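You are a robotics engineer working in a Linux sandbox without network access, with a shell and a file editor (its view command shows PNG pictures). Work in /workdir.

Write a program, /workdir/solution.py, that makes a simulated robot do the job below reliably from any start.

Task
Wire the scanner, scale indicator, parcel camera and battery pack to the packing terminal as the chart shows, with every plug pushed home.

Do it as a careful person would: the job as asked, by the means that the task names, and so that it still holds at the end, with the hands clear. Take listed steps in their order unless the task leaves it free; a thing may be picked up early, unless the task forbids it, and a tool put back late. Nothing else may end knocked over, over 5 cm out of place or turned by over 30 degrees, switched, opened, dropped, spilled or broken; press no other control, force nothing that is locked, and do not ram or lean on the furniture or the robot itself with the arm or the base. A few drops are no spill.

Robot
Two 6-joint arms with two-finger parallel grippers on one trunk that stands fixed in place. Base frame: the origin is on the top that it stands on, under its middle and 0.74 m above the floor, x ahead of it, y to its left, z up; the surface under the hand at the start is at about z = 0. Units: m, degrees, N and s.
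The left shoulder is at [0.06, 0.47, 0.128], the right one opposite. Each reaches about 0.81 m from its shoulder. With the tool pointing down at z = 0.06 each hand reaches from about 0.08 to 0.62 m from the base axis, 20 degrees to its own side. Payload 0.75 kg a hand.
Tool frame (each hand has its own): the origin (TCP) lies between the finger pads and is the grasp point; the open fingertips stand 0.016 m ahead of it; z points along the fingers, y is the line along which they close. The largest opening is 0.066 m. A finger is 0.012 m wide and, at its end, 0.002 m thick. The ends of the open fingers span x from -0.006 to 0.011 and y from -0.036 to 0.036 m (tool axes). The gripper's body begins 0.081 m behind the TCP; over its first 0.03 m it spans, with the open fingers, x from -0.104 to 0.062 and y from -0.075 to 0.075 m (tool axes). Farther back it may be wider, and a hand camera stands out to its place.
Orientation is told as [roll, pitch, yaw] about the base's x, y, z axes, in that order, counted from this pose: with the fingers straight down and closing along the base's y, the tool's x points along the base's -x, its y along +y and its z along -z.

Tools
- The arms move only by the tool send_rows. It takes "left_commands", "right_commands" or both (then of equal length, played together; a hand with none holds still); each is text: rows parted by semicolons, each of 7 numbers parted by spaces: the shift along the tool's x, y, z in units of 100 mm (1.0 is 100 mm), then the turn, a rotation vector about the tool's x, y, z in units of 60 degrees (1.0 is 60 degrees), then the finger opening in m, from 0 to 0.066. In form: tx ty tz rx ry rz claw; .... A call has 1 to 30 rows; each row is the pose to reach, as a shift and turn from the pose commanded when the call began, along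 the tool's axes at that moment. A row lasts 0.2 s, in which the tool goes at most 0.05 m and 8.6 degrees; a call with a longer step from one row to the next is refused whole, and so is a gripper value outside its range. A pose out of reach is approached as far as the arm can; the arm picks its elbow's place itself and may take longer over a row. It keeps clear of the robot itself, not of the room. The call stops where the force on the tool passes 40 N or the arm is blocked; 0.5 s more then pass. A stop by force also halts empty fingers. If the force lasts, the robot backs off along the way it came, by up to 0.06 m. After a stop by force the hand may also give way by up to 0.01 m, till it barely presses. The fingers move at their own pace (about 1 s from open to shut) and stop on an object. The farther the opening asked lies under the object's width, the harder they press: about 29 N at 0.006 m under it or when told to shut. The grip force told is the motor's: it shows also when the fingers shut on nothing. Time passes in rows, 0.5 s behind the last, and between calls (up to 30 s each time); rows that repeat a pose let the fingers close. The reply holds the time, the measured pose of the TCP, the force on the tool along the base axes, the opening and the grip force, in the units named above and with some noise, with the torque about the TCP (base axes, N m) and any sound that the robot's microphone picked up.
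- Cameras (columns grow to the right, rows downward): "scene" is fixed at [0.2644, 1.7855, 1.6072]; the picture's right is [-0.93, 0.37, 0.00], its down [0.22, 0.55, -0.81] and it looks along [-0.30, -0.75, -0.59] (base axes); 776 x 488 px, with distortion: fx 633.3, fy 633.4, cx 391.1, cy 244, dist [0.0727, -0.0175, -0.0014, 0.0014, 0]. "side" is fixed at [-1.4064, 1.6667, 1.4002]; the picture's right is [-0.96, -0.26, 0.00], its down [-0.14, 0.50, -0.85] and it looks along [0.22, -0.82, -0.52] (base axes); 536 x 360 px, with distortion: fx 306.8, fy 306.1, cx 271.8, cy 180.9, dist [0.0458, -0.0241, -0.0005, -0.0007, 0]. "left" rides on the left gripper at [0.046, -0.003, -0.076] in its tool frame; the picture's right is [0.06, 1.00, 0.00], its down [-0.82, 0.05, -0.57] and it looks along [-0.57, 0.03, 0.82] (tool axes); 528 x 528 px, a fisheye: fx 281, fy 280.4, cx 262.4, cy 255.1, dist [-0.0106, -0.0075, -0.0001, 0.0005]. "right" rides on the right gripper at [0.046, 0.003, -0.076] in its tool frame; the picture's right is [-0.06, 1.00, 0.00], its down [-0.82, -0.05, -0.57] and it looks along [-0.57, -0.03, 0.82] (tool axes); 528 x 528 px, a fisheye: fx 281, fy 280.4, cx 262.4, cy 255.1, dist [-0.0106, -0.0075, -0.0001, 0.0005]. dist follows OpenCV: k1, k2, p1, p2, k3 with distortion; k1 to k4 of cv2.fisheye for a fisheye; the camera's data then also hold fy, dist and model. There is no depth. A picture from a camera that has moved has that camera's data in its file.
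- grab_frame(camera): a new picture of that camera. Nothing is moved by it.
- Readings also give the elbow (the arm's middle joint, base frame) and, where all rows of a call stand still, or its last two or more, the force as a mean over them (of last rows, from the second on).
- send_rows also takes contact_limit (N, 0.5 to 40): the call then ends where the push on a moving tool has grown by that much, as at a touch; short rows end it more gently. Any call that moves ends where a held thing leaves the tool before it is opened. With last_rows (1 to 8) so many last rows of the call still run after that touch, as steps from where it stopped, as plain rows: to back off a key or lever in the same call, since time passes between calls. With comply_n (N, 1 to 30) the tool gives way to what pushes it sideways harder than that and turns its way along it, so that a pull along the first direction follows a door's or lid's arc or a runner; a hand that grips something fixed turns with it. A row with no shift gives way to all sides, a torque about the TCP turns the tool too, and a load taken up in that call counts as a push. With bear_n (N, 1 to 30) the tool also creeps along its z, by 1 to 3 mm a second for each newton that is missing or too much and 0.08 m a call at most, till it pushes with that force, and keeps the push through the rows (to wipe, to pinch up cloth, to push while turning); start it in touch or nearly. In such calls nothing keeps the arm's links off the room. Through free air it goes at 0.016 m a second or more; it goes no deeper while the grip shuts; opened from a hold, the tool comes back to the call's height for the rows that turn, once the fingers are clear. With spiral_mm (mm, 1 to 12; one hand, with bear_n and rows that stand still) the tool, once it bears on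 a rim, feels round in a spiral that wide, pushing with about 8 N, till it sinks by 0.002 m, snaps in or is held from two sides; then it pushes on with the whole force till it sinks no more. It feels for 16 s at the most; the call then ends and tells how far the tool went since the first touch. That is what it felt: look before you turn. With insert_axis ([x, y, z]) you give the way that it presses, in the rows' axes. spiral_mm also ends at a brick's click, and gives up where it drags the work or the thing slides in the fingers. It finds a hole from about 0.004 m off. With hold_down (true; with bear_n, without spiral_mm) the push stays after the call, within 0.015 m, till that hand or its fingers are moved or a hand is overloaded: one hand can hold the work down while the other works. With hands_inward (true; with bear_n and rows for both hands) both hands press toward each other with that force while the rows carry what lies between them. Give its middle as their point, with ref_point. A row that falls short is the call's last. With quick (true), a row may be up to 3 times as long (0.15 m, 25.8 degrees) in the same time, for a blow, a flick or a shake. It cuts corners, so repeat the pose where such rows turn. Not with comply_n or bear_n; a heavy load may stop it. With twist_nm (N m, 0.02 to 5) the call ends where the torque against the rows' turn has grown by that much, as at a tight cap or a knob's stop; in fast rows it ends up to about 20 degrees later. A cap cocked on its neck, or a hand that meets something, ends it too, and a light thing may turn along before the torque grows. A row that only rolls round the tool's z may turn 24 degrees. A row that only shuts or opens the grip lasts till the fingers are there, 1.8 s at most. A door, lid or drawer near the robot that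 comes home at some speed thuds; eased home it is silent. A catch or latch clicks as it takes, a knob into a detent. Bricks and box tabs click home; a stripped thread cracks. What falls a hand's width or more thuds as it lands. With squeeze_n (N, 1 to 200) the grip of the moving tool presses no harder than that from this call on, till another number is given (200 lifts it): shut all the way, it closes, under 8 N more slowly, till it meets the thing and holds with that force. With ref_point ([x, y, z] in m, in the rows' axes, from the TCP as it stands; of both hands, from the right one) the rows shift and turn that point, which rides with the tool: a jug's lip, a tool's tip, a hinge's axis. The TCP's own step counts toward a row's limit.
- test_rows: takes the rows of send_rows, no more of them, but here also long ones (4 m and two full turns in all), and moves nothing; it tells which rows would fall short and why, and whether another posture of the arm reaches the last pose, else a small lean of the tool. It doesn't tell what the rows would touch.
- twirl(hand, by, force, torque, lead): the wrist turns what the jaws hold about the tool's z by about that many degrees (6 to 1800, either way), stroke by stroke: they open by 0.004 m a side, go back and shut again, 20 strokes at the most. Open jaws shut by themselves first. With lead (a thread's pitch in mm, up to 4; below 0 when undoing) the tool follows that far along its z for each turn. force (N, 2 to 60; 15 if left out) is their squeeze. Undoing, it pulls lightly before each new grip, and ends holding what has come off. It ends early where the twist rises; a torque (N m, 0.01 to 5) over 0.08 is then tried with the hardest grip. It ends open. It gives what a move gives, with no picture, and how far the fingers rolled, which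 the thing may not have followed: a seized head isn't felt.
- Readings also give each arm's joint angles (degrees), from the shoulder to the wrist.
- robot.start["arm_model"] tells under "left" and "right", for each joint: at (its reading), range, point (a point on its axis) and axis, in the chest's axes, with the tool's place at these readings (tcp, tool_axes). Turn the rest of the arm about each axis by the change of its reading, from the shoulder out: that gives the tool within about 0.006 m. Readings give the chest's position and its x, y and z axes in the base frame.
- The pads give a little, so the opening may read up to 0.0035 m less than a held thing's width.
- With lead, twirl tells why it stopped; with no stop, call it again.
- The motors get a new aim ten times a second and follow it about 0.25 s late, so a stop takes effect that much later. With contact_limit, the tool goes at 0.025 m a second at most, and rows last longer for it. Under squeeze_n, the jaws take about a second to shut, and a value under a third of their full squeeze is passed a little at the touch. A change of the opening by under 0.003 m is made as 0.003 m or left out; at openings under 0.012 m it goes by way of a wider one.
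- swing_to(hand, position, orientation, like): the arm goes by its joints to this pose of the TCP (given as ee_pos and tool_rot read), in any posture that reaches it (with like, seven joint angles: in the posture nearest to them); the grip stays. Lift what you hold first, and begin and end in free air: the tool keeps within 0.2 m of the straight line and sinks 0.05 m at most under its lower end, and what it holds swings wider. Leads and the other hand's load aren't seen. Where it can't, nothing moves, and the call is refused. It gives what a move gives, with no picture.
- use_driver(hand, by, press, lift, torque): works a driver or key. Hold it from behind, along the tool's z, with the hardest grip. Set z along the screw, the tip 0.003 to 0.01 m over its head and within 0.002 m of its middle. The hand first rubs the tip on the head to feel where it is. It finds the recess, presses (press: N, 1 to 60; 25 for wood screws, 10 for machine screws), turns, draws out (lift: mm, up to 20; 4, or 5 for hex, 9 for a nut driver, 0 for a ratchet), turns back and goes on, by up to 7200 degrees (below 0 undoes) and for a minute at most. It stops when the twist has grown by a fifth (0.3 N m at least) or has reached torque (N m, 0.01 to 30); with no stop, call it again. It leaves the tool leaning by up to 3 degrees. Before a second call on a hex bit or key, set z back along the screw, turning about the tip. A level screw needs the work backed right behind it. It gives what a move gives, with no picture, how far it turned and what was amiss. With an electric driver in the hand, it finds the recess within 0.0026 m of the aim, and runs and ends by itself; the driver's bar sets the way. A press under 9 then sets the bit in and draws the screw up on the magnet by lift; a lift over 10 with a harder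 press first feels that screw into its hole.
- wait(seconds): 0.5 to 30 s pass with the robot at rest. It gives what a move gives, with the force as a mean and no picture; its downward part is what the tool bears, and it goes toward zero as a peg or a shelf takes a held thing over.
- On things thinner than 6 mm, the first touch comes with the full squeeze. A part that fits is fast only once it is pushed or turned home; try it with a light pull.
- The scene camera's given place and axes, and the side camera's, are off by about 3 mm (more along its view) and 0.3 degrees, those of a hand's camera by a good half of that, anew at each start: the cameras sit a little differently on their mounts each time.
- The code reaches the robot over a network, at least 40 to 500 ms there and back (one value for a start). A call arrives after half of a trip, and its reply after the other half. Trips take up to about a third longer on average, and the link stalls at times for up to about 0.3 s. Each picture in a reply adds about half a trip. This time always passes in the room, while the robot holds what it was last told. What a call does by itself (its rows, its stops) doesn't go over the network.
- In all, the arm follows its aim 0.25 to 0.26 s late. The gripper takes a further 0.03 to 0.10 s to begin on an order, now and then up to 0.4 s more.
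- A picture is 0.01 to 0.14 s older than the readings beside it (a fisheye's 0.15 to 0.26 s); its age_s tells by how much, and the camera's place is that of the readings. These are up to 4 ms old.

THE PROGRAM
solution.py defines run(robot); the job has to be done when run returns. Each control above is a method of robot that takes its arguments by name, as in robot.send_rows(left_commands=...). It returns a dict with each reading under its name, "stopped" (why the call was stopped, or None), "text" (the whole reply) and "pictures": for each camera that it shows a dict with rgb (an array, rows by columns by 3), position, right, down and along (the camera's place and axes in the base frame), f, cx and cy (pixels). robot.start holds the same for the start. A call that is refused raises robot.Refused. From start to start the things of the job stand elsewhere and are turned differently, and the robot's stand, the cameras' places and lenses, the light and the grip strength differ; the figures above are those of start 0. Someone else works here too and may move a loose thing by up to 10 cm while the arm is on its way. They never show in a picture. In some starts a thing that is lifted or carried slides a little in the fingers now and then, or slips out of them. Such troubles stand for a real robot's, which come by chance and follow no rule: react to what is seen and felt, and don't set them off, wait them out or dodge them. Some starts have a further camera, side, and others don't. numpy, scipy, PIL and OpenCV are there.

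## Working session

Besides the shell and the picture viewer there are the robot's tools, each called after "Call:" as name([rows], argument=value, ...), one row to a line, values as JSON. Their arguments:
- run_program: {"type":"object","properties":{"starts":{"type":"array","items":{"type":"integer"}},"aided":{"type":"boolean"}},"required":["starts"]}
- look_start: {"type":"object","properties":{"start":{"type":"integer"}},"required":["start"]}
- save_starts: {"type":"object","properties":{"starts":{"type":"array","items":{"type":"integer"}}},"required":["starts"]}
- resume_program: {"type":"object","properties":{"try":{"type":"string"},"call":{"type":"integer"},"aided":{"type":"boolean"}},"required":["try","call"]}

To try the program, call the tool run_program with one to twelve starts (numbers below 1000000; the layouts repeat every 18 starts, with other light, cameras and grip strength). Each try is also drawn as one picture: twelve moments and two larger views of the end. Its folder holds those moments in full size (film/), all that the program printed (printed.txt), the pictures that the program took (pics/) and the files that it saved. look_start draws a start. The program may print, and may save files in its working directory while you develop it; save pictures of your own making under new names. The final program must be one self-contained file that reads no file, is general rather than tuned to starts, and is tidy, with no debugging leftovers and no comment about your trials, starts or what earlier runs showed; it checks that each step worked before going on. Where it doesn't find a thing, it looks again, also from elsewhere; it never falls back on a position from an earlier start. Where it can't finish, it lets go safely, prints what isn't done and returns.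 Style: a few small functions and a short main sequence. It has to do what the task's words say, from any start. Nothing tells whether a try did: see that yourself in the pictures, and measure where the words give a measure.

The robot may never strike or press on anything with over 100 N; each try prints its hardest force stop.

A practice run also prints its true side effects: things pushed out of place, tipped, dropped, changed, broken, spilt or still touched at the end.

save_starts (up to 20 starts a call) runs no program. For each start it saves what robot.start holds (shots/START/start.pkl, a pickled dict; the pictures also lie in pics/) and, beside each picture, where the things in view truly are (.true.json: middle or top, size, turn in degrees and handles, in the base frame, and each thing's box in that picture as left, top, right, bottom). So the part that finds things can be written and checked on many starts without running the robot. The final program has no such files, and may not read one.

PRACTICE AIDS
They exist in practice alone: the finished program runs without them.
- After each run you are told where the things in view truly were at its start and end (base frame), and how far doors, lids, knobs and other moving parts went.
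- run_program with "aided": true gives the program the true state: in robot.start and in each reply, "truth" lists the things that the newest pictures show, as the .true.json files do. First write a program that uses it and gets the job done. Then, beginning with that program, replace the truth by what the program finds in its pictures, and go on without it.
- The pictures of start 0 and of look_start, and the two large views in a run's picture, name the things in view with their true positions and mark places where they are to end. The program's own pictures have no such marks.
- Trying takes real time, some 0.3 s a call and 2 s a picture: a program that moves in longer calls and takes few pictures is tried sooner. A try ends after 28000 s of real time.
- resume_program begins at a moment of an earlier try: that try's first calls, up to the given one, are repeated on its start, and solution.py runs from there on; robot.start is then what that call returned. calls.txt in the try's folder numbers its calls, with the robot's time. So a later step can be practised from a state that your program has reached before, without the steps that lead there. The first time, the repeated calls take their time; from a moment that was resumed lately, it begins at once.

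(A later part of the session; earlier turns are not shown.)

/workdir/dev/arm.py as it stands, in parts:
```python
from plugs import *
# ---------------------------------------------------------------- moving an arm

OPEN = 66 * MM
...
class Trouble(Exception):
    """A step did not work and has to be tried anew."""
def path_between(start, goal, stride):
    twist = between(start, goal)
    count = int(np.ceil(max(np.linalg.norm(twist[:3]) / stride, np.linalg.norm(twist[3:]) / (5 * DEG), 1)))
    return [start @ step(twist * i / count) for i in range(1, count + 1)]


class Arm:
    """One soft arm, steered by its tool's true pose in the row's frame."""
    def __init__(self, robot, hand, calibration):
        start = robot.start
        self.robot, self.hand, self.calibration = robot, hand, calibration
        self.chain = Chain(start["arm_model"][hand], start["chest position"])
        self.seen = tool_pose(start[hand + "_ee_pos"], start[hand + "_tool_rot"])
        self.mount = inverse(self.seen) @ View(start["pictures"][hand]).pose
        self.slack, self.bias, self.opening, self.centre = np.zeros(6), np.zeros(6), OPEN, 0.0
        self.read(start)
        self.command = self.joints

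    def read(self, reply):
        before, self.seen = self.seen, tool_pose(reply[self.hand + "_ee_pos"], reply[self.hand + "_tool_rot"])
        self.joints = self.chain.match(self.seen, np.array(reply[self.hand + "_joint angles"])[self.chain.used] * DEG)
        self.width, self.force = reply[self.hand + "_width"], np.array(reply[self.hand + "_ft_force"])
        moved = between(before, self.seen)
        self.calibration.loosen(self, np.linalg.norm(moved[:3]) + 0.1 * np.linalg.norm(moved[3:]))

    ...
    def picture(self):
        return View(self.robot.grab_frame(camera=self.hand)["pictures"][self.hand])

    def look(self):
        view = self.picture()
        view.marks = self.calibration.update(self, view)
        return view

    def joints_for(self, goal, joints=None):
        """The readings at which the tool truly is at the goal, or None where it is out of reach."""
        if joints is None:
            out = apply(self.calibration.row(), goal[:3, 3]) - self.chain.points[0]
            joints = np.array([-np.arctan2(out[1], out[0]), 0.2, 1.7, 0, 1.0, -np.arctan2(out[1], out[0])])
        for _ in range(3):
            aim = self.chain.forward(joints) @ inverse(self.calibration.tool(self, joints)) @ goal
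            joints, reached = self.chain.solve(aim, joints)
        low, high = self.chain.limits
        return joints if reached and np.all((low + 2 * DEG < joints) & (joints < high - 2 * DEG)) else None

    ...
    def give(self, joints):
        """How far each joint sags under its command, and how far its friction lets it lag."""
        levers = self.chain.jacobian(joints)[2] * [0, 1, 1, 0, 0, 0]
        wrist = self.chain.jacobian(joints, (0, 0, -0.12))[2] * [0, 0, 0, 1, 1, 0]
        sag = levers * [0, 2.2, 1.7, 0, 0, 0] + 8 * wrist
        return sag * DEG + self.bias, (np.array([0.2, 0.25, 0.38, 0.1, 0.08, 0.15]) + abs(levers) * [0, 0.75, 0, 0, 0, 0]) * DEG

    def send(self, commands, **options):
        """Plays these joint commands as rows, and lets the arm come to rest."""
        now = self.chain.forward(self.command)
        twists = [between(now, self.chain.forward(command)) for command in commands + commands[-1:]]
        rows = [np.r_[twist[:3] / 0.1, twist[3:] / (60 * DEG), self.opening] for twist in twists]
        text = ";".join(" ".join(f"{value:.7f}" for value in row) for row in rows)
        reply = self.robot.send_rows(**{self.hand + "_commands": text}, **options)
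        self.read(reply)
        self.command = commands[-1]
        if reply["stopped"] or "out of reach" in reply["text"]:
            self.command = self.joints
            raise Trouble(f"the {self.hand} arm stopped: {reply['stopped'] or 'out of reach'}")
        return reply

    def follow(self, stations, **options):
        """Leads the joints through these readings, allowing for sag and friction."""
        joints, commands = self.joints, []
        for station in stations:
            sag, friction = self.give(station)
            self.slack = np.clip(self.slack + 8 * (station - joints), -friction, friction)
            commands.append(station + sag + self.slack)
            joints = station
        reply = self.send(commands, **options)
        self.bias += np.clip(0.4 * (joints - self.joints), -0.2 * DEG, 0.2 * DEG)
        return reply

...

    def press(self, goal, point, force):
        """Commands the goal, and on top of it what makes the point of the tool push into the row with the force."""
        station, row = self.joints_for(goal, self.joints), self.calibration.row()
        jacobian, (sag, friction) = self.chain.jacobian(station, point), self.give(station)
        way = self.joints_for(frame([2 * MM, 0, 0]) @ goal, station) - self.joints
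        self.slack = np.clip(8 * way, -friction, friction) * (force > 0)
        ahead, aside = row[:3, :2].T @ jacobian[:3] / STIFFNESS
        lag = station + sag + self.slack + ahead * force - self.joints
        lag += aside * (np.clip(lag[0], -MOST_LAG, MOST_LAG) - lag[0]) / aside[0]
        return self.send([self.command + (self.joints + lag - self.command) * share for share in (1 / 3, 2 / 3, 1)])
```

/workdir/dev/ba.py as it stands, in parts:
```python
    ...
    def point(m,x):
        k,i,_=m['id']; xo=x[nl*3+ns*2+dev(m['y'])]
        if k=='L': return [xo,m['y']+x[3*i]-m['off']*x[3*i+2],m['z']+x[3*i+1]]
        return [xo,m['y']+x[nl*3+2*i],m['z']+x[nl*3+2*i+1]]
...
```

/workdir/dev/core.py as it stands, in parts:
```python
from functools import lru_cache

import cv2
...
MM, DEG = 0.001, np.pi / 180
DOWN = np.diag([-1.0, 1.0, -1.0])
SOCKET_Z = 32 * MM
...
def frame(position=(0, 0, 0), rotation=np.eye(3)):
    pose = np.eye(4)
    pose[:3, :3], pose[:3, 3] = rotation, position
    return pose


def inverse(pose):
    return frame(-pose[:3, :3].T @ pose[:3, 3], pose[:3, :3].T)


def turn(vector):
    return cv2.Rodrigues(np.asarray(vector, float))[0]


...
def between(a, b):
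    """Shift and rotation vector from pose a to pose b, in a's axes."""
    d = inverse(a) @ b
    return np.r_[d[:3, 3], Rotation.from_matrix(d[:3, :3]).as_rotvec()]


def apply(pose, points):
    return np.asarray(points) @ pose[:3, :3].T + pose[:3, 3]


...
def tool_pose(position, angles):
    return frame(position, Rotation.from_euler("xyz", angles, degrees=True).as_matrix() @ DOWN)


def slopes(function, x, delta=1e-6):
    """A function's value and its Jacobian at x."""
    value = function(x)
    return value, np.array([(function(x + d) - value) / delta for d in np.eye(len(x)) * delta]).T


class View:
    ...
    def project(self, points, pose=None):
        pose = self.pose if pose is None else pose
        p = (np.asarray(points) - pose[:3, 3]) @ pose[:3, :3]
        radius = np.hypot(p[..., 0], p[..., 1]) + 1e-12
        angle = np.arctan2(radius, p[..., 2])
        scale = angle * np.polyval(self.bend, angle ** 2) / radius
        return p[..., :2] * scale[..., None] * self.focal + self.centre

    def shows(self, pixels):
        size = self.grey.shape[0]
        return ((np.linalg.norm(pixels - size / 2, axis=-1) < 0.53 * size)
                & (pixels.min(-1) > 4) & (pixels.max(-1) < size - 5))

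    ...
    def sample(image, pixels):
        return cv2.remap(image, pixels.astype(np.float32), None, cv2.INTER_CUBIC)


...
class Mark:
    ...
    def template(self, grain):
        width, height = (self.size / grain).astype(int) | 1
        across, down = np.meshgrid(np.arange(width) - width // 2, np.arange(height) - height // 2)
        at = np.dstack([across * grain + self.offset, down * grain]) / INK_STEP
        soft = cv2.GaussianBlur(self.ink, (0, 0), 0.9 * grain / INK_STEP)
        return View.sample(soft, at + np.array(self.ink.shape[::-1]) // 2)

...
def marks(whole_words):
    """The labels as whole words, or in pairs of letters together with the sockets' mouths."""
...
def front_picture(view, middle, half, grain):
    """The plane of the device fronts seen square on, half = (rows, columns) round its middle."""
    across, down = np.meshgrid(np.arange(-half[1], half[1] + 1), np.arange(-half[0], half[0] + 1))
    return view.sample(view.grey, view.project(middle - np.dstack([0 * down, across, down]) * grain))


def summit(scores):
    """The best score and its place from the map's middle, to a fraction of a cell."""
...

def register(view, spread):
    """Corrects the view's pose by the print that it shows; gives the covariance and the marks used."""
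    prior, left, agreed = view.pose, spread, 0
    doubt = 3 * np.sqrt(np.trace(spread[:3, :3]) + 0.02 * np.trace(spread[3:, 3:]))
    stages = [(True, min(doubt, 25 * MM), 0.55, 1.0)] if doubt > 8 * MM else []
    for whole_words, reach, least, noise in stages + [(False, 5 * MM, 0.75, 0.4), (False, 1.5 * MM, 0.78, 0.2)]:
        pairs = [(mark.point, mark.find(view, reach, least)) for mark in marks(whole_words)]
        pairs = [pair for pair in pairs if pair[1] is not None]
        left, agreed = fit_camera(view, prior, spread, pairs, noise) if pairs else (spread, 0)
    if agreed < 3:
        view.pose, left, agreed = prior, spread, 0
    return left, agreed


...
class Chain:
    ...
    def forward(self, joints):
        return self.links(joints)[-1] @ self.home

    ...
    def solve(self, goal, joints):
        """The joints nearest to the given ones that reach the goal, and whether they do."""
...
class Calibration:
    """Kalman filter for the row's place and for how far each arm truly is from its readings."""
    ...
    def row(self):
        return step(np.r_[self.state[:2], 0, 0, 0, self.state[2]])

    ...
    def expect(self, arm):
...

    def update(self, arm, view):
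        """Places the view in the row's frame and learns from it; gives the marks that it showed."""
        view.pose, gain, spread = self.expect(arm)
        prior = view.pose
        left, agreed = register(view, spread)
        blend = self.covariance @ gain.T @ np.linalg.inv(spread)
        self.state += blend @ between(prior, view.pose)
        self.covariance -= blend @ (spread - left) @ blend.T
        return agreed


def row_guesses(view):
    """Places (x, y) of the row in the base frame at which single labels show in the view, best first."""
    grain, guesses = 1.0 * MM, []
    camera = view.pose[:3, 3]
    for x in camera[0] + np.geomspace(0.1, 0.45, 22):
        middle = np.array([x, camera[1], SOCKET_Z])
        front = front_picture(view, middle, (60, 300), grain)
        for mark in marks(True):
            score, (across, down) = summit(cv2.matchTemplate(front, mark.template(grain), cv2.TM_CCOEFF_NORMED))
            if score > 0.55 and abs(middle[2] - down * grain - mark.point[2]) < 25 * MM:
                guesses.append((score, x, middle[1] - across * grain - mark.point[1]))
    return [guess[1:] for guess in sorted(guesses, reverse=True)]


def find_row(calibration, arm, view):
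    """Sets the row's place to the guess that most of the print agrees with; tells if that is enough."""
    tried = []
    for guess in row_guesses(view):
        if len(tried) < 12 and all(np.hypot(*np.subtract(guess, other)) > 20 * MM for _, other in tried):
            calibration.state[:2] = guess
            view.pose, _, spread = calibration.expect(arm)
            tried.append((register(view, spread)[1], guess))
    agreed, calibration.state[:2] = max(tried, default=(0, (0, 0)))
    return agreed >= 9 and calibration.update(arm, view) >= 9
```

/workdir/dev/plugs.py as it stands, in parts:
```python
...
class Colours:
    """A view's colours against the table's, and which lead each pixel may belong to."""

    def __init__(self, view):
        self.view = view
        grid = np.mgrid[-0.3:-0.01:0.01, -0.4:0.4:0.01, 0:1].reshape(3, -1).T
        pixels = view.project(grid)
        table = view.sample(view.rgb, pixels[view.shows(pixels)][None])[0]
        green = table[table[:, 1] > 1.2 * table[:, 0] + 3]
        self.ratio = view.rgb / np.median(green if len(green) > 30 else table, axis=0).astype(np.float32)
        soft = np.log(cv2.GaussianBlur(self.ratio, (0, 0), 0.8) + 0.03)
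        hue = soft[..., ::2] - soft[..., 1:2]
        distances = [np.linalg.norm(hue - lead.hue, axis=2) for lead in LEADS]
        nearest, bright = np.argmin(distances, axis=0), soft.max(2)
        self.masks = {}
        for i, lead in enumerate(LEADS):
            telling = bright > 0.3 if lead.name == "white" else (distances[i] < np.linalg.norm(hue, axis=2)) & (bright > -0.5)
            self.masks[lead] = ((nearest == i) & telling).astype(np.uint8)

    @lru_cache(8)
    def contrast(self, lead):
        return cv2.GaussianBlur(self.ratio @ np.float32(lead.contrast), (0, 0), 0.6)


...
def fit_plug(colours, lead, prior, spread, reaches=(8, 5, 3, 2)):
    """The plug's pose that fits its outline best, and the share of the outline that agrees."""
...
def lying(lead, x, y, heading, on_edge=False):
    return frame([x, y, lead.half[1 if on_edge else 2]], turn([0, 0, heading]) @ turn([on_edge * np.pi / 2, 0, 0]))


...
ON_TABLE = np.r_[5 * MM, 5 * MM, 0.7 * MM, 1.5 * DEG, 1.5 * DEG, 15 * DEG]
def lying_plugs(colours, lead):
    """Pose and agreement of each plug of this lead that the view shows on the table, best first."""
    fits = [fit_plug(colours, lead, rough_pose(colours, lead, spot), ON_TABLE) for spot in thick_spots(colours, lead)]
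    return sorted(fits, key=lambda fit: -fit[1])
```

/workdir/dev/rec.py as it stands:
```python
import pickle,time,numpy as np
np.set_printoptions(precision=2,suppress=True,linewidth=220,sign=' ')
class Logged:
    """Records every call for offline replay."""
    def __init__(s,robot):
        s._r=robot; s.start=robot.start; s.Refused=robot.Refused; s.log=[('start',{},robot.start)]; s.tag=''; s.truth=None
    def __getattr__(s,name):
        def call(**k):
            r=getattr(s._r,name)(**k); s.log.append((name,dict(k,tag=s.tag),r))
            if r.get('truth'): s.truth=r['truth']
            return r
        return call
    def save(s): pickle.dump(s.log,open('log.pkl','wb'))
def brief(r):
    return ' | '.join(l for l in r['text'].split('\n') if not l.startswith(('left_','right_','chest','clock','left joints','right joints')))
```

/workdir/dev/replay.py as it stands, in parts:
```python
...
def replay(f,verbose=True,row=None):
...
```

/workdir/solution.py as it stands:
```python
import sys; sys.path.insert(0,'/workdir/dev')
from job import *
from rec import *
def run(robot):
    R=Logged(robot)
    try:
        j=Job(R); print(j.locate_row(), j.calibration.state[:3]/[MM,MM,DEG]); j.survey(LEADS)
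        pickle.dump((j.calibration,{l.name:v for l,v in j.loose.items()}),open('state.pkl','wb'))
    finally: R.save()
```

```bash
cd /workdir/dev; cp job.py job_old.py; python - <<'E'
import re
s=open('core.py').read()
s=s.replace('''def register(view, spread):
    """Corrects the view's pose by the print that it shows; gives the covariance and the marks used."""
    prior, left, agreed = view.pose, spread, 0
''','''def register(view, prior, spread):
    """Corrects the view's pose by the print that it shows; gives the covariance and the marks used."""
''')
s=s.replace("    if agreed < 3:\n","    if agreed < (3 if stages else 1):\n")
s=s.replace('''    def update(self, arm, view):
        """Places the view in the row's frame and learns from it; gives the marks that it showed."""
        view.pose, gain, spread = self.expect(arm)
        prior = view.pose
        left, agreed = register(view, spread)
''','''    def update(self, arm, view, start=None):
        """Places the view in the row's frame and learns from it; gives the marks that it showed."""
        prior, gain, spread = self.expect(arm)
        view.pose = prior if start is None else start
        left, agreed = register(view, prior, spread)
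''')
i=s.index('def row_guesses')
s=s[:i]+'''def row_guesses(view):
    """Places (x, y) of the row at which single labels show in the view, best first."""
    grain, guesses = 1.0 * MM, []
    camera = view.pose[:3, 3]
    for x in camera[0] + np.geomspace(0.1, 0.45, 22):
        middle = np.array([x, camera[1], SOCKET_Z])
        front = front_picture(view, middle, (60, 300), grain)
        for mark in marks(True):
            score, (across, down) = summit(cv2.matchTemplate(front, mark.template(grain), cv2.TM_CCOEFF_NORMED))
            if score > 0.55 and abs(middle[2] - down * grain - mark.point[2]) < 25 * MM:
                guesses.append((score, x, middle[1] - across * grain - mark.point[1]))
    return [np.array([x, y, 0]) for _, x, y in sorted(guesses, reverse=True)]


def find_row(calibration, arm, view):
    """Starts an arm's calibration from the guess that most of the print agrees with; tells if that is enough."""
    view.pose, _, spread = calibration.expect(arm)
    prior, tried = view.pose, []
    for guess in row_guesses(view):
        if len(tried) < 12 and all(np.linalg.norm(guess - other) > 20 * MM for _, other, _ in tried):
            view.pose = frame(-guess) @ prior
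            tried.append((register(view, view.pose, spread)[1], guess, view.pose))
    agreed, guess, pose = max(tried, key=lambda entry: entry[0], default=(0, None, None))
    if agreed >= 9 and not calibration.state.any():
        calibration.state[:2] = guess[:2]
    return agreed >= 9 and calibration.update(arm, view, pose) >= 9
'''
open('core.py','w').write(s)

s=open('plugs.py').read()
s=s.replace("        self.masks = {}\n","        self.bare, self.masks = np.float32(np.linalg.norm(hue, axis=2) < 0.17), {}\n")
s=s.replace('''    @lru_cache(8)
    def contrast(self, lead):''','''    def share(self, mask, points):
        """The share of these points (the last axis but one) that show within the mask."""
        pixels = self.view.project(points)
        return np.mean(self.view.sample(np.float32(mask), pixels) * self.view.shows(pixels), axis=-1)

    @lru_cache(8)
    def contrast(self, lead):''')
open('plugs.py','w').write(s)

s=open('arm.py').read()
s=s.replace('''        self.slack, self.bias, self.opening, self.centre = np.zeros(6), np.zeros(6), OPEN, 0.0
''','''        self.slack, self.bias, self.opening, self.centre, self.snapped = np.zeros(6), np.zeros(6), OPEN, 0.0, False
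''')
s=s.replace('''        moved = between(before, self.seen)
''','''        self.snapped |= "snap" in str(reply.get("heard"))
        moved = between(before, self.seen)
''')
i=s.index('    def send(self'); j=s.index('    def follow')
s=s[:i]+'''    def call(self, control, command, **arguments):
        """Runs a control that is to leave the joints with this command."""
        try:
            reply = control(**arguments)
        except self.robot.Refused as refusal:
            raise Trouble(f"the {self.hand} arm refused: {refusal}")
        self.read(reply)
        self.command = command
        if reply["stopped"] or "out of reach" in reply["text"]:
            self.command = self.joints
            raise Trouble(f"the {self.hand} arm stopped: {reply['stopped'] or 'out of reach'}")

    def send(self, commands):
        """Plays these joint commands as rows, and lets the arm come to rest."""
        now = self.chain.forward(self.command)
        twists = [between(now, self.chain.forward(command)) for command in commands + commands[-1:]]
        rows = [np.r_[twist[:3] / 0.1, twist[3:] / (60 * DEG), self.opening] for twist in twists]
        text = ";".join(" ".join(f"{value:.7f}" for value in row) for row in rows)
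        self.call(self.robot.send_rows, commands[-1], **{self.hand + "_commands": text})

    def follow(self, stations):
        """Leads the joints through these readings, allowing for sag and friction."""
        joints, commands = self.joints, []
        for station in stations:
            sag, friction = self.give(station)
            self.slack = np.clip(self.slack + 8 * (station - joints), -friction, friction)
            commands.append(station + sag + self.slack)
            joints = station
        self.send(commands)
        self.bias += np.clip(0.4 * (joints - self.joints), -0.2 * DEG, 0.2 * DEG)

    def move(self, *goals, stride=25 * MM):
        stations, pose = [self.joints], self.pose()
        for goal in goals:
            for pose in path_between(pose, goal, stride):
                stations.append(self.joints_for(pose, stations[-1]))
                if stations[-1] is None:
                    raise Trouble(f"the {self.hand} hand can't get there")
        for first in range(1, len(stations), 28):
            self.follow(stations[first:first + 28])

    def swing(self, pose):
        """Goes by the joints to a pose of the base frame."""
        joints = self.chain.solve(pose, self.posture(pose))[0]
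        angles = Rotation.from_matrix(pose[:3, :3] @ DOWN).as_euler("xyz", degrees=True)
        self.call(self.robot.swing_to, joints, hand=self.hand, position=pose[:3, 3].tolist(),
                  orientation=angles.tolist(), like=np.insert(joints / DEG, 2, 0).tolist())
        sag, friction = self.give(self.joints)
        self.slack = np.clip(self.command - self.joints - sag, -friction, friction)

    def grip(self, opening):
        self.opening = opening
        self.send([self.command])

'''+s[s.index('    def press'):]
s=s.replace("        return self.send([self.command + (self.joints","        self.send([self.command + (self.joints")
s=s.replace('''    def joints_for(self, goal, joints=None):
        """The readings at which the tool truly is at the goal, or None where it is out of reach."""
        if joints is None:
            out = apply(self.calibration.row(), goal[:3, 3]) - self.chain.points[0]
            joints = np.array([-np.arctan2(out[1], out[0]), 0.2, 1.7, 0, 1.0, -np.arctan2(out[1], out[0])])
''','''    def posture(self, pose):
        """Rough joints for a pose of the base frame, with the elbow up and the wrist unturned."""
        out = pose[:3, 3] - self.chain.points[0]
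        waist = -np.arctan2(out[1], out[0])
        return np.array([waist, 0.2, 1.7, 0, 1.0, waist])

    def joints_for(self, goal, joints=None):
        """The readings at which the tool truly is at the goal, or None where it is out of reach."""
        if joints is None:
            joints = self.posture(self.calibration.row() @ goal)
''')
s=s.replace('''        view.marks = self.calibration.update(self, view)
''','''        marks = self.calibration.update(self, view)
        view.marks = marks  # DBG
''').replace("marks = self.calibration.update(self, view)\n        view.marks = marks  # DBG","self.calibration.update(self, view)")
open('arm.py','w').write(s)
E
python - <<'E'
import pickle,numpy as np
np.set_printoptions(precision=2,suppress=True,linewidth=200)
st=pickle.load(open('/workdir/shots/0/start.pkl','rb'))
for h in ('left','right'):
    m=st['arm_model'][h]; print(h,m['range'],m['axis'])
L=pickle.load(open('/workdir/runs/012_start0/log.pkl','rb'))
print([r['heard'] for n,k,r in L if r.get('heard')])
E
```

```text
left [[-175.0, 175.0], [-104.0, 70.0], [0.0, 0.0], [2.0, 178.0], [-175.0, 175.0], [-105.0, 126.0], [-175.0, 175.0]] [[0.0, 0.0, -1.0], [0.7587, 0.6515, 0.0], [0.0, 0.0, 0.0], [0.7587, 0.6515, 0.0], [-0.6327, 0.7368, -0.2383], [0.7587, 0.6515, -0.0001], [0.0118, -0.0136, 0.9998]]
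right [[-175.0, 175.0], [-104.0, 70.0], [0.0, 0.0], [2.0, 178.0], [-175.0, 175.0], [-105.0, 126.0], [-175.0, 175.0]] [[0.0, 0.0, 1.0], [-0.8076, 0.5897, 0.0], [0.0, 0.0, 0.0], [-0.8076, 0.5897, 0.0], [0.576, 0.7889, 0.2142], [-0.8078, 0.5895, 0.0012], [-0.0149, -0.0185, -0.9997]]
['snap', 'snap', 'snap', 'snap']
```

```bash
cd /workdir/dev; python - <<'E'
s=open('arm.py').read()
s=s.replace('''        out = pose[:3, 3] - self.chain.points[0]
        waist = -np.arctan2(out[1], out[0])
        return np.array([waist, 0.2, 1.7, 0, 1.0, waist])
''','''        out, sense = pose[:3, 3] - self.chain.points[0], self.chain.axes[0, 2]
        bearing = np.arctan2(out[1], out[0])
        return np.array([sense * bearing, 0.2, 1.7, 0, 1.0, sense * wrapped(bearing - heading(pose))])
''')
open('arm.py','w').write(s)
s=open('core.py').read()
s=s.replace('''def slopes(function''','''def heading(pose):
    """The turn of a plug or a tool about the vertical."""
    return np.arctan2(-pose[0, 1], pose[1, 1])


def wrapped(angle):
    return (angle + np.pi) % (2 * np.pi) - np.pi


def apart(a, b):
    """The level distance between two poses."""
    return np.linalg.norm((a - b)[:2, 3])


def slopes(function''')
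open('core.py','w').write(s)
E
cat > job.py <<'E'
from arm import *
from collections import Counter
from rec import dbg, show  # DBG
# ---------------------------------------------------------------- grasps

IN_HAND = np.r_[3 * MM, 2 * MM, 3 * MM, 0.5 * DEG, 8 * DEG, 0.5 * DEG]
IN_SOCKET = np.r_[5 * MM, 1 * MM, 0.3 * MM, 1 * DEG, 1 * DEG, 1 * DEG]
FIXTURES = np.array([  # boxes that the hands keep off: x from, y from, y to, z to (mm)
    (0, -305, 305, 64), (3, 232, 298, 130), (15, 128, 202, 100), (8, -190, -140, 125)]) * MM


def flat(lead, pose):
    return lying(lead, pose[0, 3], pose[1, 3], heading(pose))


def seat(lead, socket, out=0.0):
    """The plug's pose in the socket, or that far out of it."""
    return frame([-lead.half[0] - out, socket, SOCKET_Z])


def gap(lead):
    return 2 * lead.half[1] + 14 * MM


def grasp_on(pitch, along=0.0):
    """The tool's pose on a plug, with the middle of the fingers' end edge just under its axis."""
    return tool_pose([along, 0, -0.5 * MM], [0, -pitch, 0]) @ frame([-3 * MM, 0, -16 * MM])


def clear_stretch(colours, plug, lead):
    """The place along the plug at which no cable or other plug is in the fingers' way."""
    places = np.array([0, -4, 4, -8, 7]) * MM
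    beside = np.array(list(product(np.linspace(-7, 7, 8) * MM, np.array([3, 5, 7, 9]) * MM + lead.half[1], (0, 4 * MM))))
    zones = [apply(plug, np.vstack([beside, beside * [1, -1, 1]]) + [along, 0, 0]) for along in places]
    return places[np.argmin(colours.share(sum(colours.masks.values()), zones) + 6 * abs(places))]


@lru_cache(None)
def hand_points(opening):
    fingers = [(x, side * (opening / 2 / MM + thick), z) for side in (-1, 1) for z, xs, thicks in (
        (16, (-2, 8), (2,)), (0, (-9, 11), (1, 8)), (-20, (-17, 0, 15), (3, 16)), (-40, (-25, 0, 20), (5, 23)),
        (-55, (-31, 0, 29), (6, 25))) for x in xs for thick in thicks]
    rail = product((-38, 28), np.linspace(-78, 78, 9), (-72, -100))
    housings = [(x, y, z) for x, z in ((-97, -89), (-62, -108), (-122, -118), (50, -72), (60, -86)) for y in (-22, 0, 22)]
    return np.array(fingers + list(rail) + housings) * MM


def clearance(tool, opening, taken):
    """The least distance of the hand from the devices and from the plugs in their sockets."""
    boxes = [((x, left, -1), (1, right, z)) for x, left, right, z in FIXTURES]
    boxes += [((-42 * MM, y - 9 * MM, 24 * MM), (0, y + 9 * MM, 39 * MM)) for y in taken]
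    low, high = np.array(boxes).transpose(1, 0, 2)[:, :, None]
    points = apply(tool, hand_points(opening))
    return np.linalg.norm(np.maximum(np.maximum(low - points, points - high), 0), axis=2).min()


def below(plug, socket):
    """Whether a plug in the socket, with its cable, would keep the hand from this loose one."""
    return plug[0, 3] > -0.10 and abs(plug[1, 3] - socket) < 36 * MM


def raised(pose, height, back=0.07):
    return frame([min(-back - pose[0, 3], 0), 0, max(height - pose[2, 3], 0)]) @ pose


# ---------------------------------------------------------------- handling a plug

class Hold:
    """A plug between an arm's fingers; pose is the plug's in the tool's frame."""

    def __init__(self, arm, lead, plug):
        self.arm, self.lead = arm, lead
        self.pose = inverse(arm.pose()) @ plug

    def plug(self):
        return self.arm.pose() @ self.pose

    def move(self, *goals, stride):
        self.arm.move(*[goal @ inverse(self.pose) for goal in goals], stride=stride)

    def measure(self):
        """Looks how the plug sits in the fingers."""
        arm, view = self.arm, self.arm.look()
        tool = view.pose @ inverse(arm.camera())
        squared = frame(self.pose[:3, 3], DOWN @ turn([0, np.arcsin(self.pose[2, 0]), 0]))
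        plug, share = fit_plug(Colours(view), self.lead, tool @ squared, IN_HAND, (10, 6, 4, 3, 2))
        dbg("  held", show(inverse(plug) @ tool @ frame([.003, 0, .016], DOWN)), round(share, 2), "plug", show(plug), arm.width, truth=(self.lead, plug))  # DBG
        if share < 0.55 or abs(arm.width - 2 * self.lead.half[1] + 1 * MM) > 2 * MM:
            raise Trouble(f"the {self.lead.name} plug isn't held well")
        self.pose = inverse(tool) @ plug
        arm.centre = self.pose[1, 3]

    def carry(self, goal):
        now = self.plug()
        self.move(frame([0, 0, 12 * MM]) @ now, raised(now, 0.055, 0.06), raised(goal, 0.055, 0.06), goal, stride=15 * MM)

    def lay(self, goal):
        self.carry(frame([0, 0, 10 * MM]) @ goal)
        self.measure()
        self.move(frame([0, 0, 0.5 * MM]) @ goal, stride=5 * MM)

    def depth(self):
        """How far the plug's tip is past the devices' front."""
        return self.plug()[0, 3] + self.lead.half[0] + self.lead.tip

    def press(self, socket, depth, force):
        tip = apply(self.pose, [self.lead.half[0] + self.lead.tip, 0, 0])
        self.arm.press(seat(self.lead, socket, self.lead.tip - depth) @ inverse(self.pose), tip, force)

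    def enter(self, socket):
        """Lines the plug up before the socket and leads its tip into the mouth."""
        self.move(seat(self.lead, socket, self.lead.tip + 9 * MM), stride=4 * MM)
        self.measure()
        self.move(seat(self.lead, socket, self.lead.tip + 2 * MM), stride=2 * MM)
        dbg("  before", show(self.plug()))  # DBG
        self.press(socket, 1 * MM, 0.001)

    def push(self, socket):
        """Pushes harder and harder till the plug snaps in, or shows itself stuck; then eases off."""
        self.arm.snapped = False
        for force in (3, 6, 9, 12, 15, 18, 20, 22, 24, 26, 28, 30, 32, 34):
            self.press(socket, max(self.depth(), 0) + 0.5 * MM, force)
            dbg("  press", force, round(self.depth() / MM, 1), self.arm.force, self.arm.snapped)  # DBG
            if self.arm.snapped or np.linalg.norm(self.arm.force) > 36 or (force >= 9 and self.depth() < 1.5 * MM):
                break
        self.arm.press(self.arm.pose(), (0, 0, 0), 0)
        self.measure()

    def regrip(self, socket):
        """Takes a new grip on a plug that sits part way in its socket."""
        plug = seat(self.lead, socket, self.lead.tip - self.depth())
        self.arm.grip(gap(self.lead))
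        self.arm.move(plug @ grasp_on(np.arcsin(self.pose[2, 0]) / DEG, -3 * MM) @ frame([0, -self.arm.centre, -1 * MM * -1]), stride=3 * MM)
        self.pose = inverse(self.arm.pose()) @ plug
        self.arm.grip(0)
        self.measure()

    def plug_in(self, socket):
        for _ in range(6):
            if self.depth() < 2 * MM:
                self.enter(socket)
            self.push(socket)
            if self.arm.snapped and self.depth() > self.lead.tip - 2 * MM:
                return
            if self.depth() > 4 * MM:
                self.regrip(socket)
            else:
                self.move(seat(self.lead, socket, self.lead.tip + 9 * MM), stride=3 * MM)
        raise Trouble(f"the {self.lead.name} plug doesn't go home")


# ---------------------------------------------------------------- the job

class Job:
    def __init__(self, robot):
        self.calibration = Calibration()
        self.arms = [Arm(robot, hand, self.calibration) for hand in ("left", "right")]
        self.loose, self.taken, self.failures = {lead: [] for lead in LEADS}, set(), Counter()
        self.active = self.hold = None

    def wanted(self, lead):
        return sorted(socket for socket in lead.sockets if socket not in self.taken)

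    def park(self, arm):
        side, arm.opening = np.sign(arm.chain.points[0, 1]), OPEN
        if arm is self.active:
            arm.move(raised(arm.pose(), 0.14))
            self.active = None
        arm.swing(tool_pose([0.30, 0.38 * side, 0.25], [0, -10, -10 * side]))

    def go(self, arm, goal, opening=OPEN):
        """Brings an empty hand to the goal from above, with the other one out of the way."""
        if self.active is not arm:
            if self.active:
                self.park(self.active)
            arm.swing(self.calibration.row() @ raised(goal, 0.15))
            self.active = arm
        now = arm.pose()
        height = max(0.08, min(now[2, 3], goal[2, 3]))
        arm.opening = opening
        arm.move(*([raised(now, height), raised(goal, height)] if apart(now, goal) > 30 * MM else []), goal)

    def locate_row(self):
        """Finds the devices with each hand's camera in turn."""
        for arm in self.arms:
            self.park(arm)
        for arm in self.arms:
            for x, y, pitch in ((0.29, 0.16, 30), (0.31, 0.06, 30), (0.33, 0.26, 25), (0.35, 0.16, 30), (0.25, 0.1, 35)):
                if arm.hand == "right":
                    x, y = apply(self.calibration.row(), [x - 0.45, y - 0.26, 0])[:2]
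                arm.swing(tool_pose([x, y, 0.13], [0, -pitch, 0]))
                arm.grip(OPEN)
                if find_row(self.calibration, arm, arm.picture()):
                    break
                dbg("row not found", arm.hand, x, y)  # DBG
            else:
                raise Trouble(f"the {arm.hand} camera doesn't find the devices")
            self.park(arm)

    def look_at(self, x, y, height=0.11, pitches=(5, 15, 25)):
        """A picture of this part of the table, by the arm that gets there best; None if neither does."""
        def cost(choice):
            arm, pitch, yaw = choice
            return (arm.strain(tool_pose([x, y, height], [0, -pitch, yaw]))
                    + 0.2 * (arm is not self.active) + abs(pitch - pitches[0]) / 200 + abs(yaw) / 300)

        arm, pitch, yaw = min(product(self.arms, pitches, (0, -20, 20)), key=cost)
        if cost((arm, pitch, yaw)) < 1.2:
            self.go(arm, tool_pose([x, y, height], [0, -pitch, yaw]))
            return self.note(arm.look())

    def note(self, view):
        """Brings the places of the loose plugs up to date."""
        colours = Colours(view)
        for lead in filter(self.wanted, LEADS):
            for pose, share in lying_plugs(colours, lead)[::-1]:
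                if share > 0.68 and np.linalg.norm((pose - view.pose)[:3, 3]) < 0.3 and pose[0, 3] < -8 * MM:
                    others = [other for other in self.loose[lead] if apart(other, pose) > 12 * MM]
                    self.loose[lead] = ([flat(lead, pose)] + others)[:len(self.wanted(lead))]
        dbg("  note", {l.name[0]: [show(p, 1) for p in v] for l, v in self.loose.items()})  # DBG
        return colours

    def survey(self, leads):
        """Looks over the table till the loose plugs of these leads are found."""
        centre = np.mean([lead.sockets for lead in leads])
        across = sorted(np.arange(-0.36, 0.37, 0.08), key=lambda y: abs(y - centre))
        first = np.linspace(-0.29, 0.27, 6) if len(leads) > 2 else centre + np.array([0, 0.09, -0.09])
        for x, y in [(-0.13, y) for y in first] + list(product((-0.08, -0.2), across)):
            if all(len(self.loose[lead]) == len(self.wanted(lead)) for lead in leads):
                return
            self.look_at(x, y)

    def ways(self, lead, plug, goal, arms=None):
        """Cost, arm and pitch of each way to take the plug to the goal, the best first."""
        found = []
        for arm, pitch in product(arms or self.arms, (22, 15, 30, 38, 5)):
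            tools = [pose @ grasp_on(pitch) for pose in (plug, goal)]
            room = min(clearance(tool, gap(lead), self.taken) for tool in tools)
            strain = max(arm.strain(tool) for tool in tools) if room > 2 * MM else np.inf
            if strain < 1:
                found.append((strain + abs(pitch - 22) / 40 + max(1 - room / (8 * MM), 0) + 0.1 * (arm is not self.active), arm, pitch))
        return sorted(found, key=lambda way: way[0])

    def pick(self, lead, plug, arm, pitch):
        def tool(height, along=0.0):
            return frame([0, 0, height]) @ flat(lead, plug) @ grasp_on(pitch, along) @ frame([0, -arm.centre, 0])

        self.go(arm, tool(35 * MM), gap(lead))
        self.loose[lead] = [other for other in self.loose[lead] if apart(other, plug) > 12 * MM]
        colours = self.note(arm.look())
        near = [other for other in self.loose[lead] if apart(other, plug) < 15 * MM and abs(wrapped(heading(other) - heading(plug))) < 20 * DEG]
        if not near:
            raise Trouble(f"the {lead.name} plug isn't where it was")
        plug, self.loose[lead] = near[0], [other for other in self.loose[lead] if other is not near[0]]
        along = clear_stretch(colours, plug, lead)
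        arm.move(tool(12 * MM, along), stride=8 * MM)
        plug, share = fit_plug(Colours(arm.look()), lead, plug, ON_TABLE, (12, 8, 5, 3, 2))
        dbg("  lying", show(plug), round(share, 2), along, truth=(lead, plug))  # DBG
        if share < 0.55:
            raise Trouble(f"the {lead.name} plug isn't where it was")
        for _ in range(3):
            arm.move(tool(0, along), stride=6 * MM)
            if np.linalg.norm((arm.pose() - tool(0, along))[:3, 3]) < 1.3 * MM:
                break
        self.hold = Hold(arm, lead, plug)
        arm.grip(0)
        self.hold.measure()
        return self.hold

    def release(self):
        hold, self.hold = self.hold, None
        hold.arm.grip(gap(hold.lead))
        hold.arm.move(frame([-15 * MM, 0, 35 * MM]) @ hold.arm.pose(), stride=12 * MM)

    def put_aside(self, lead, plug, socket):
        """Lays the plug on a bare spot from which one arm can take it to the socket."""
        middle = socket if self.ways(lead, plug, lying(lead, -0.12, socket, 0)) else -self.calibration.row()[1, 3]
        colours = self.look_at(-0.13, middle)
        spots = [lying(lead, x, middle + y, 0) for x in np.arange(-0.18, -0.06, 0.015) for y in np.arange(-0.06, 0.061, 0.01)]
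        spots = [spot for spot in spots if not any(below(spot, other.sockets[i]) for other in LEADS for i in (0, 1) if other.sockets[i] != socket)]
        footprint = np.array(list(product(np.linspace(-35, 30, 14), np.linspace(-18, 18, 10), [-3]))) * MM
        cluttered = 1 - colours.share(np.maximum(colours.bare, colours.masks[lead]), [apply(spot, footprint) for spot in spots])
        for index in np.argsort(cluttered + 0.3 * np.array([apart(spot, seat(lead, socket)) for spot in spots])):
            spot = spots[index]
            ways = self.ways(lead, plug, spot)
            if ways and self.ways(lead, spot, seat(lead, socket)):
                dbg(" aside", show(spot), cluttered[index], ways[0][0], ways[0][1].hand, ways[0][2])  # DBG
                self.pick(lead, plug, *ways[0][1:]).lay(spot)
                self.release()
                self.loose[lead] = [spot] + self.loose[lead]
                return
        raise Trouble(f"the {lead.name} plug is out of reach")

    def next_move(self):
        """The lead, plug and socket whose turn it is, and whether the plug only has to make room."""
        moves = [(lead, plug, socket) for lead in LEADS
                 for plug, socket in zip(sorted(self.loose[lead], key=lambda plug: plug[1, 3]), self.wanted(lead))]

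        def hindered(move):
            return [other for other in moves if other is not move and below(other[1], move[2])]

        def cost(move):
            lead, plug, socket = move
            return (2 * len(hindered(move)) + 0.7 * self.failures[socket] + 0.5 * len(self.wanted(lead))
                    + abs(np.subtract(*lead.sockets)) + apart(plug, seat(lead, socket)))

        best = min(moves, key=cost)
        return (hindered(best)[0], True) if hindered(best) else (best, False)

    def wire(self, lead, plug, socket, aside):
        ways = [] if aside else self.ways(lead, plug, seat(lead, socket))
        dbg(lead.name, show(plug), socket, aside, [(round(c, 2), a.hand, p) for c, a, p in ways[:2]])  # DBG
        if not ways:
            return self.put_aside(lead, plug, socket)
        hold = self.pick(lead, plug, *ways[0][1:])
        hold.carry(seat(lead, socket, lead.tip + 15 * MM))
        hold.measure()
        hold.plug_in(socket)
        self.taken.add(socket)
        self.release()
        self.loose[lead] = self.loose[lead][:len(self.wanted(lead))]

    def recover(self):
        """Puts down whatever the hand still holds and lifts the hand clear."""
        hold = self.hold
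        if hold:
            self.loose[hold.lead] = []
            try:
                plug = hold.plug()
                if hold.arm.width > 8 * MM and plug[2, 3] > 18 * MM:
                    spot = lying(hold.lead, min(plug[0, 3], -0.11), plug[1, 3], heading(plug))
                    hold.move(raised(plug, 0, 0.045), raised(spot, plug[2, 3]), frame([0, 0, 3 * MM]) @ spot, stride=8 * MM)
            except Trouble as trouble:
                dbg("  in recovery", trouble)  # DBG
                pass
            self.release()
        if self.active:
            self.active.move(raised(self.active.pose(), 0.09))

    def check(self):
        """Looks at every plug in its socket, and gives up those that don't sit home."""
        for socket, lead in sorted(((socket, lead) for lead in LEADS for socket in lead.sockets), key=lambda pair: pair[0]):
            colours = self.look_at(-0.07, socket, 0.08, (15, 25))
            plug, share = fit_plug(colours, lead, seat(lead, socket), IN_SOCKET)
            dbg("  check", lead.name, show(plug), round(share, 2), truth=(lead, plug))  # DBG

    def work(self):
        self.locate_row()
        for _ in range(40):
            socket = None
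            try:
                missing = [lead for lead in LEADS if len(self.loose[lead]) < len(self.wanted(lead))]
                if missing:
                    self.survey(missing)
                if not any(self.loose.values()):
                    break
                (lead, plug, socket), aside = self.next_move()
                self.wire(lead, plug, socket, aside)
            except Trouble as trouble:
                dbg("TROUBLE", trouble)  # DBG
                self.failures[socket] += 1
                if sum(self.failures.values()) > 8: break  # DBG
                self.recover()
        self.check()
        self.park(self.active)
        dbg("END", len(self.taken), dict(self.failures))  # DBG
E
cat > rec.py <<'E'
import pickle,time,numpy as np
from scipy.spatial.transform import Rotation
np.set_printoptions(precision=1,suppress=True,linewidth=220)
CUR=[None]
class Logged:
    """Records every call for offline replay."""
    def __init__(s,robot):
        s._r=robot; s.start=robot.start; s.Refused=robot.Refused; s.log=[('start',{},robot.start)]; s.tag=''; s.truth=None; s.job=None; CUR[0]=s; s.out=open('dbg.txt','w')
    def __getattr__(s,name):
        def call(**k):
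            r=getattr(s._r,name)(**k); s.log.append((name,dict(k,tag=s.tag),r))
            if r.get('truth'): s.truth=r['truth']
            if r.get('heard') and r['heard']!='snap' or r.get('stopped'): dbg('   !!',name,r.get('heard'),r.get('stopped'))
            return r
        return call
    def save(s): pickle.dump(s.log,open('log.pkl','wb'))
def brief(r):
    return ' | '.join(l for l in r['text'].split('\n') if not l.startswith(('left_','right_','chest','clock','left joints','right joints')))
def show(p,short=0):
    e=Rotation.from_matrix(p[:3,:3]).as_euler('xyz',degrees=True)
    if short: return f"{p[0,3]*1e3:.0f},{p[1,3]*1e3:.0f}@{e[2]:.0f}"
    return '('+' '.join(f'{v:.1f}' for v in p[:3,3]*1e3)+' | '+' '.join(f'{v:.0f}' for v in e)+')'
def dbg(*a,truth=None):
    s=CUR[0]
    if s is None: return
    extra=''
    if truth and s.truth and s.job:
        lead,pose=truth; w=s.job.calibration.row()@pose; c=w[:3,3]+w[:3,0]*(lead.tip-.010)/2
        d=[np.array(t['centre'])-c for t in s.truth if t['name']==lead.name+' plug']
        if d: extra='err '+str(min(d,key=np.linalg.norm)*1e3)
    print(len(s.log)-1,*[str(x).replace("'","") for x in a],extra,file=s.out,flush=True)
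E
cat > build.py <<'E'
"""build.py dev|final : joins the parts into solution.py"""
import sys,re
mode=sys.argv[1]; body=''
for f in ('core','plugs','arm','job'):
    s=open(f'/workdir/dev/{f}.py').read()
    if f!='core': s=s[s.index('# ------'):]
    body+=s.rstrip('\n')+'\n\n\n'
body=body.replace('from functools import lru_cache\n','from collections import Counter, namedtuple\nfrom functools import lru_cache\nfrom itertools import product\n')
if mode=='dev':
    rec=open('/workdir/dev/rec.py').read()
    body=rec+body+'''def run(robot):
    R=Logged(robot)
    try:
        R.job=Job(R); R.job.work()
    except BaseException:
        import traceback; dbg('CRASH',traceback.format_exc())
    finally: R.save()
'''
else:
    body=''.join(l for l in body.splitlines(True) if not l.rstrip().endswith('# DBG'))
    body=open('/workdir/dev/head.txt').read()+body+open('/workdir/dev/tail.txt').read()
open('/workdir/solution.py','w').write(body)
E
cd ..; python dev/build.py dev; python -c "import solution"; df -h /workdir | tail -1; du -sh runs
```

```text
/dev/vda        252G  2.5G   79G   4% /
824M	runs
```

Call:
run_program(starts=[0,7], aided=true)

```text
start 0: the program ran to its end; ended at 1080 s after 732 calls; force stops 1, the hardest at 40 N; side effects: none; picture: runs/015_start0/film.png
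truly, at the start (base frame, m): yellow lead middle [0.276, 0.386, 0.003]; yellow plug middle [0.395, 0.37, 0.006], turned -119.0 degrees; yellow plug middle [0.353, 0.295, 0.006], turned -119.0 degrees; white lead middle [0.219, 0.161, 0.003]; white plug middle [0.33, 0.21, 0.006], turned -87.0 degrees; white plug middle [0.335, 0.124, 0.006], turned -87.0 degrees; blue lead middle [0.193, 0.053, 0.003]; blue plug middle [0.314, 0.041, 0.007], turned -116.0 degrees; blue plug middle [0.276, -0.036, 0.007], turned -116.0 degrees; red lead middle [0.211, -0.229, 0.003]; red plug middle [0.277, -0.129, 0.007], turned -55.0 degrees; red plug middle [0.327, -0.2, 0.007], turned -55.0 degrees; wiring chart middle [0.633, 0.001, 0.165], turned -88.0 degrees; short divider strip middle [0.33, -0.35, 0.033], turned -90.0 degrees; short divider strip middle [0.374, -0.35, 0.033], turned -90.0 degrees; long divider strip middle [0.286, -0.35, 0.033], turned -90.0 degrees
truly, at the end (base frame, m): yellow lead middle [0.312, 0.215, 0.021]; yellow plug middle [0.407, 0.335, 0.032], turned -89.0 degrees; yellow plug middle [0.407, 0.095, 0.032], turned -90.0 degrees; white lead middle [0.296, 0.189, 0.015]; white plug middle [0.407, 0.235, 0.032], turned -90.0 degrees; white plug middle [0.409, 0.145, 0.032], turned -90.0 degrees; blue lead middle [0.298, -0.048, 0.015]; blue plug middle [0.409, -0.005, 0.032], turned -90.0 degrees; blue plug middle [0.409, -0.095, 0.032], turned -90.0 degrees; red lead middle [0.312, -0.074, 0.021]; red plug middle [0.408, 0.045, 0.032], turned -90.0 degrees; red plug middle [0.408, -0.195, 0.032], turned -90.0 degrees; long divider strip middle [0.286, -0.35, 0.033], turned -90.0 degrees; short divider strip middle [0.33, -0.35, 0.033],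 turned -90.0 degrees; long divider strip middle [0.242, -0.35, 0.033], turned -90.0 degrees; short divider strip middle [0.374, -0.35, 0.033], turned -90.0 degrees

start 7: the program ran to its end; ended at 1059 s after 788 calls; force stops 0; side effects: none; picture: runs/015_start7/film.png
truly, at the start (base frame, m): yellow lead middle [0.316, 0.368, 0.003]; yellow plug middle [0.436, 0.369, 0.006], turned -110.0 degrees; yellow plug middle [0.406, 0.289, 0.006], turned -110.0 degrees; white lead middle [0.249, 0.156, 0.003]; white plug middle [0.363, 0.199, 0.006], turned -90.0 degrees; white plug middle [0.362, 0.113, 0.006], turned -90.0 degrees; blue lead middle [0.274, 0.051, 0.003]; blue plug middle [0.395, 0.05, 0.007], turned -111.0 degrees; blue plug middle [0.364, -0.03, 0.007], turned -111.0 degrees; red lead middle [0.347, -0.251, 0.003]; red plug middle [0.443, -0.185, 0.007], turned -73.0 degrees; red plug middle [0.468, -0.267, 0.007], turned -73.0 degrees; wiring chart middle [0.668, 0.071, 0.165], turned -93.0 degrees; long divider strip middle [0.292, -0.35, 0.033], turned -90.0 degrees; long divider strip middle [0.336, -0.35, 0.033], turned -90.0 degrees; short divider strip middle [0.38, -0.35, 0.033], turned -90.0 degrees
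truly, at the end (base frame, m): yellow lead middle [0.362, 0.216, 0.021]; yellow plug middle [0.457, 0.335, 0.032], turned -90.0 degrees; yellow plug middle [0.457, 0.095, 0.033], turned -90.0 degrees; white lead middle [0.348, 0.188, 0.015]; white plug middle [0.46, 0.235, 0.032], turned -90.0 degrees; white plug middle [0.46, 0.145, 0.032], turned -90.0 degrees; blue lead middle [0.347, -0.049, 0.016]; blue plug middle [0.459, -0.005, 0.032], turned -90.0 degrees; blue plug middle [0.459, -0.095, 0.032], turned -90.0 degrees; red lead middle [0.353, -0.242, 0.009]; red plug middle [0.458, -0.195, 0.032], turned -90.0 degrees; red plug middle [0.468, -0.267, 0.007], turned -73.0 degrees; long divider strip middle [0.292, -0.35, 0.033], turned -90.0 degrees; long divider strip middle [0.336, -0.35, 0.033], turned -90.0 degrees; short divider strip middle [0.38, -0.35, 0.033], turned -90.0 degrees; strip stand middle [0.358, -0.35, 0.011], turned -90.0 degrees
```

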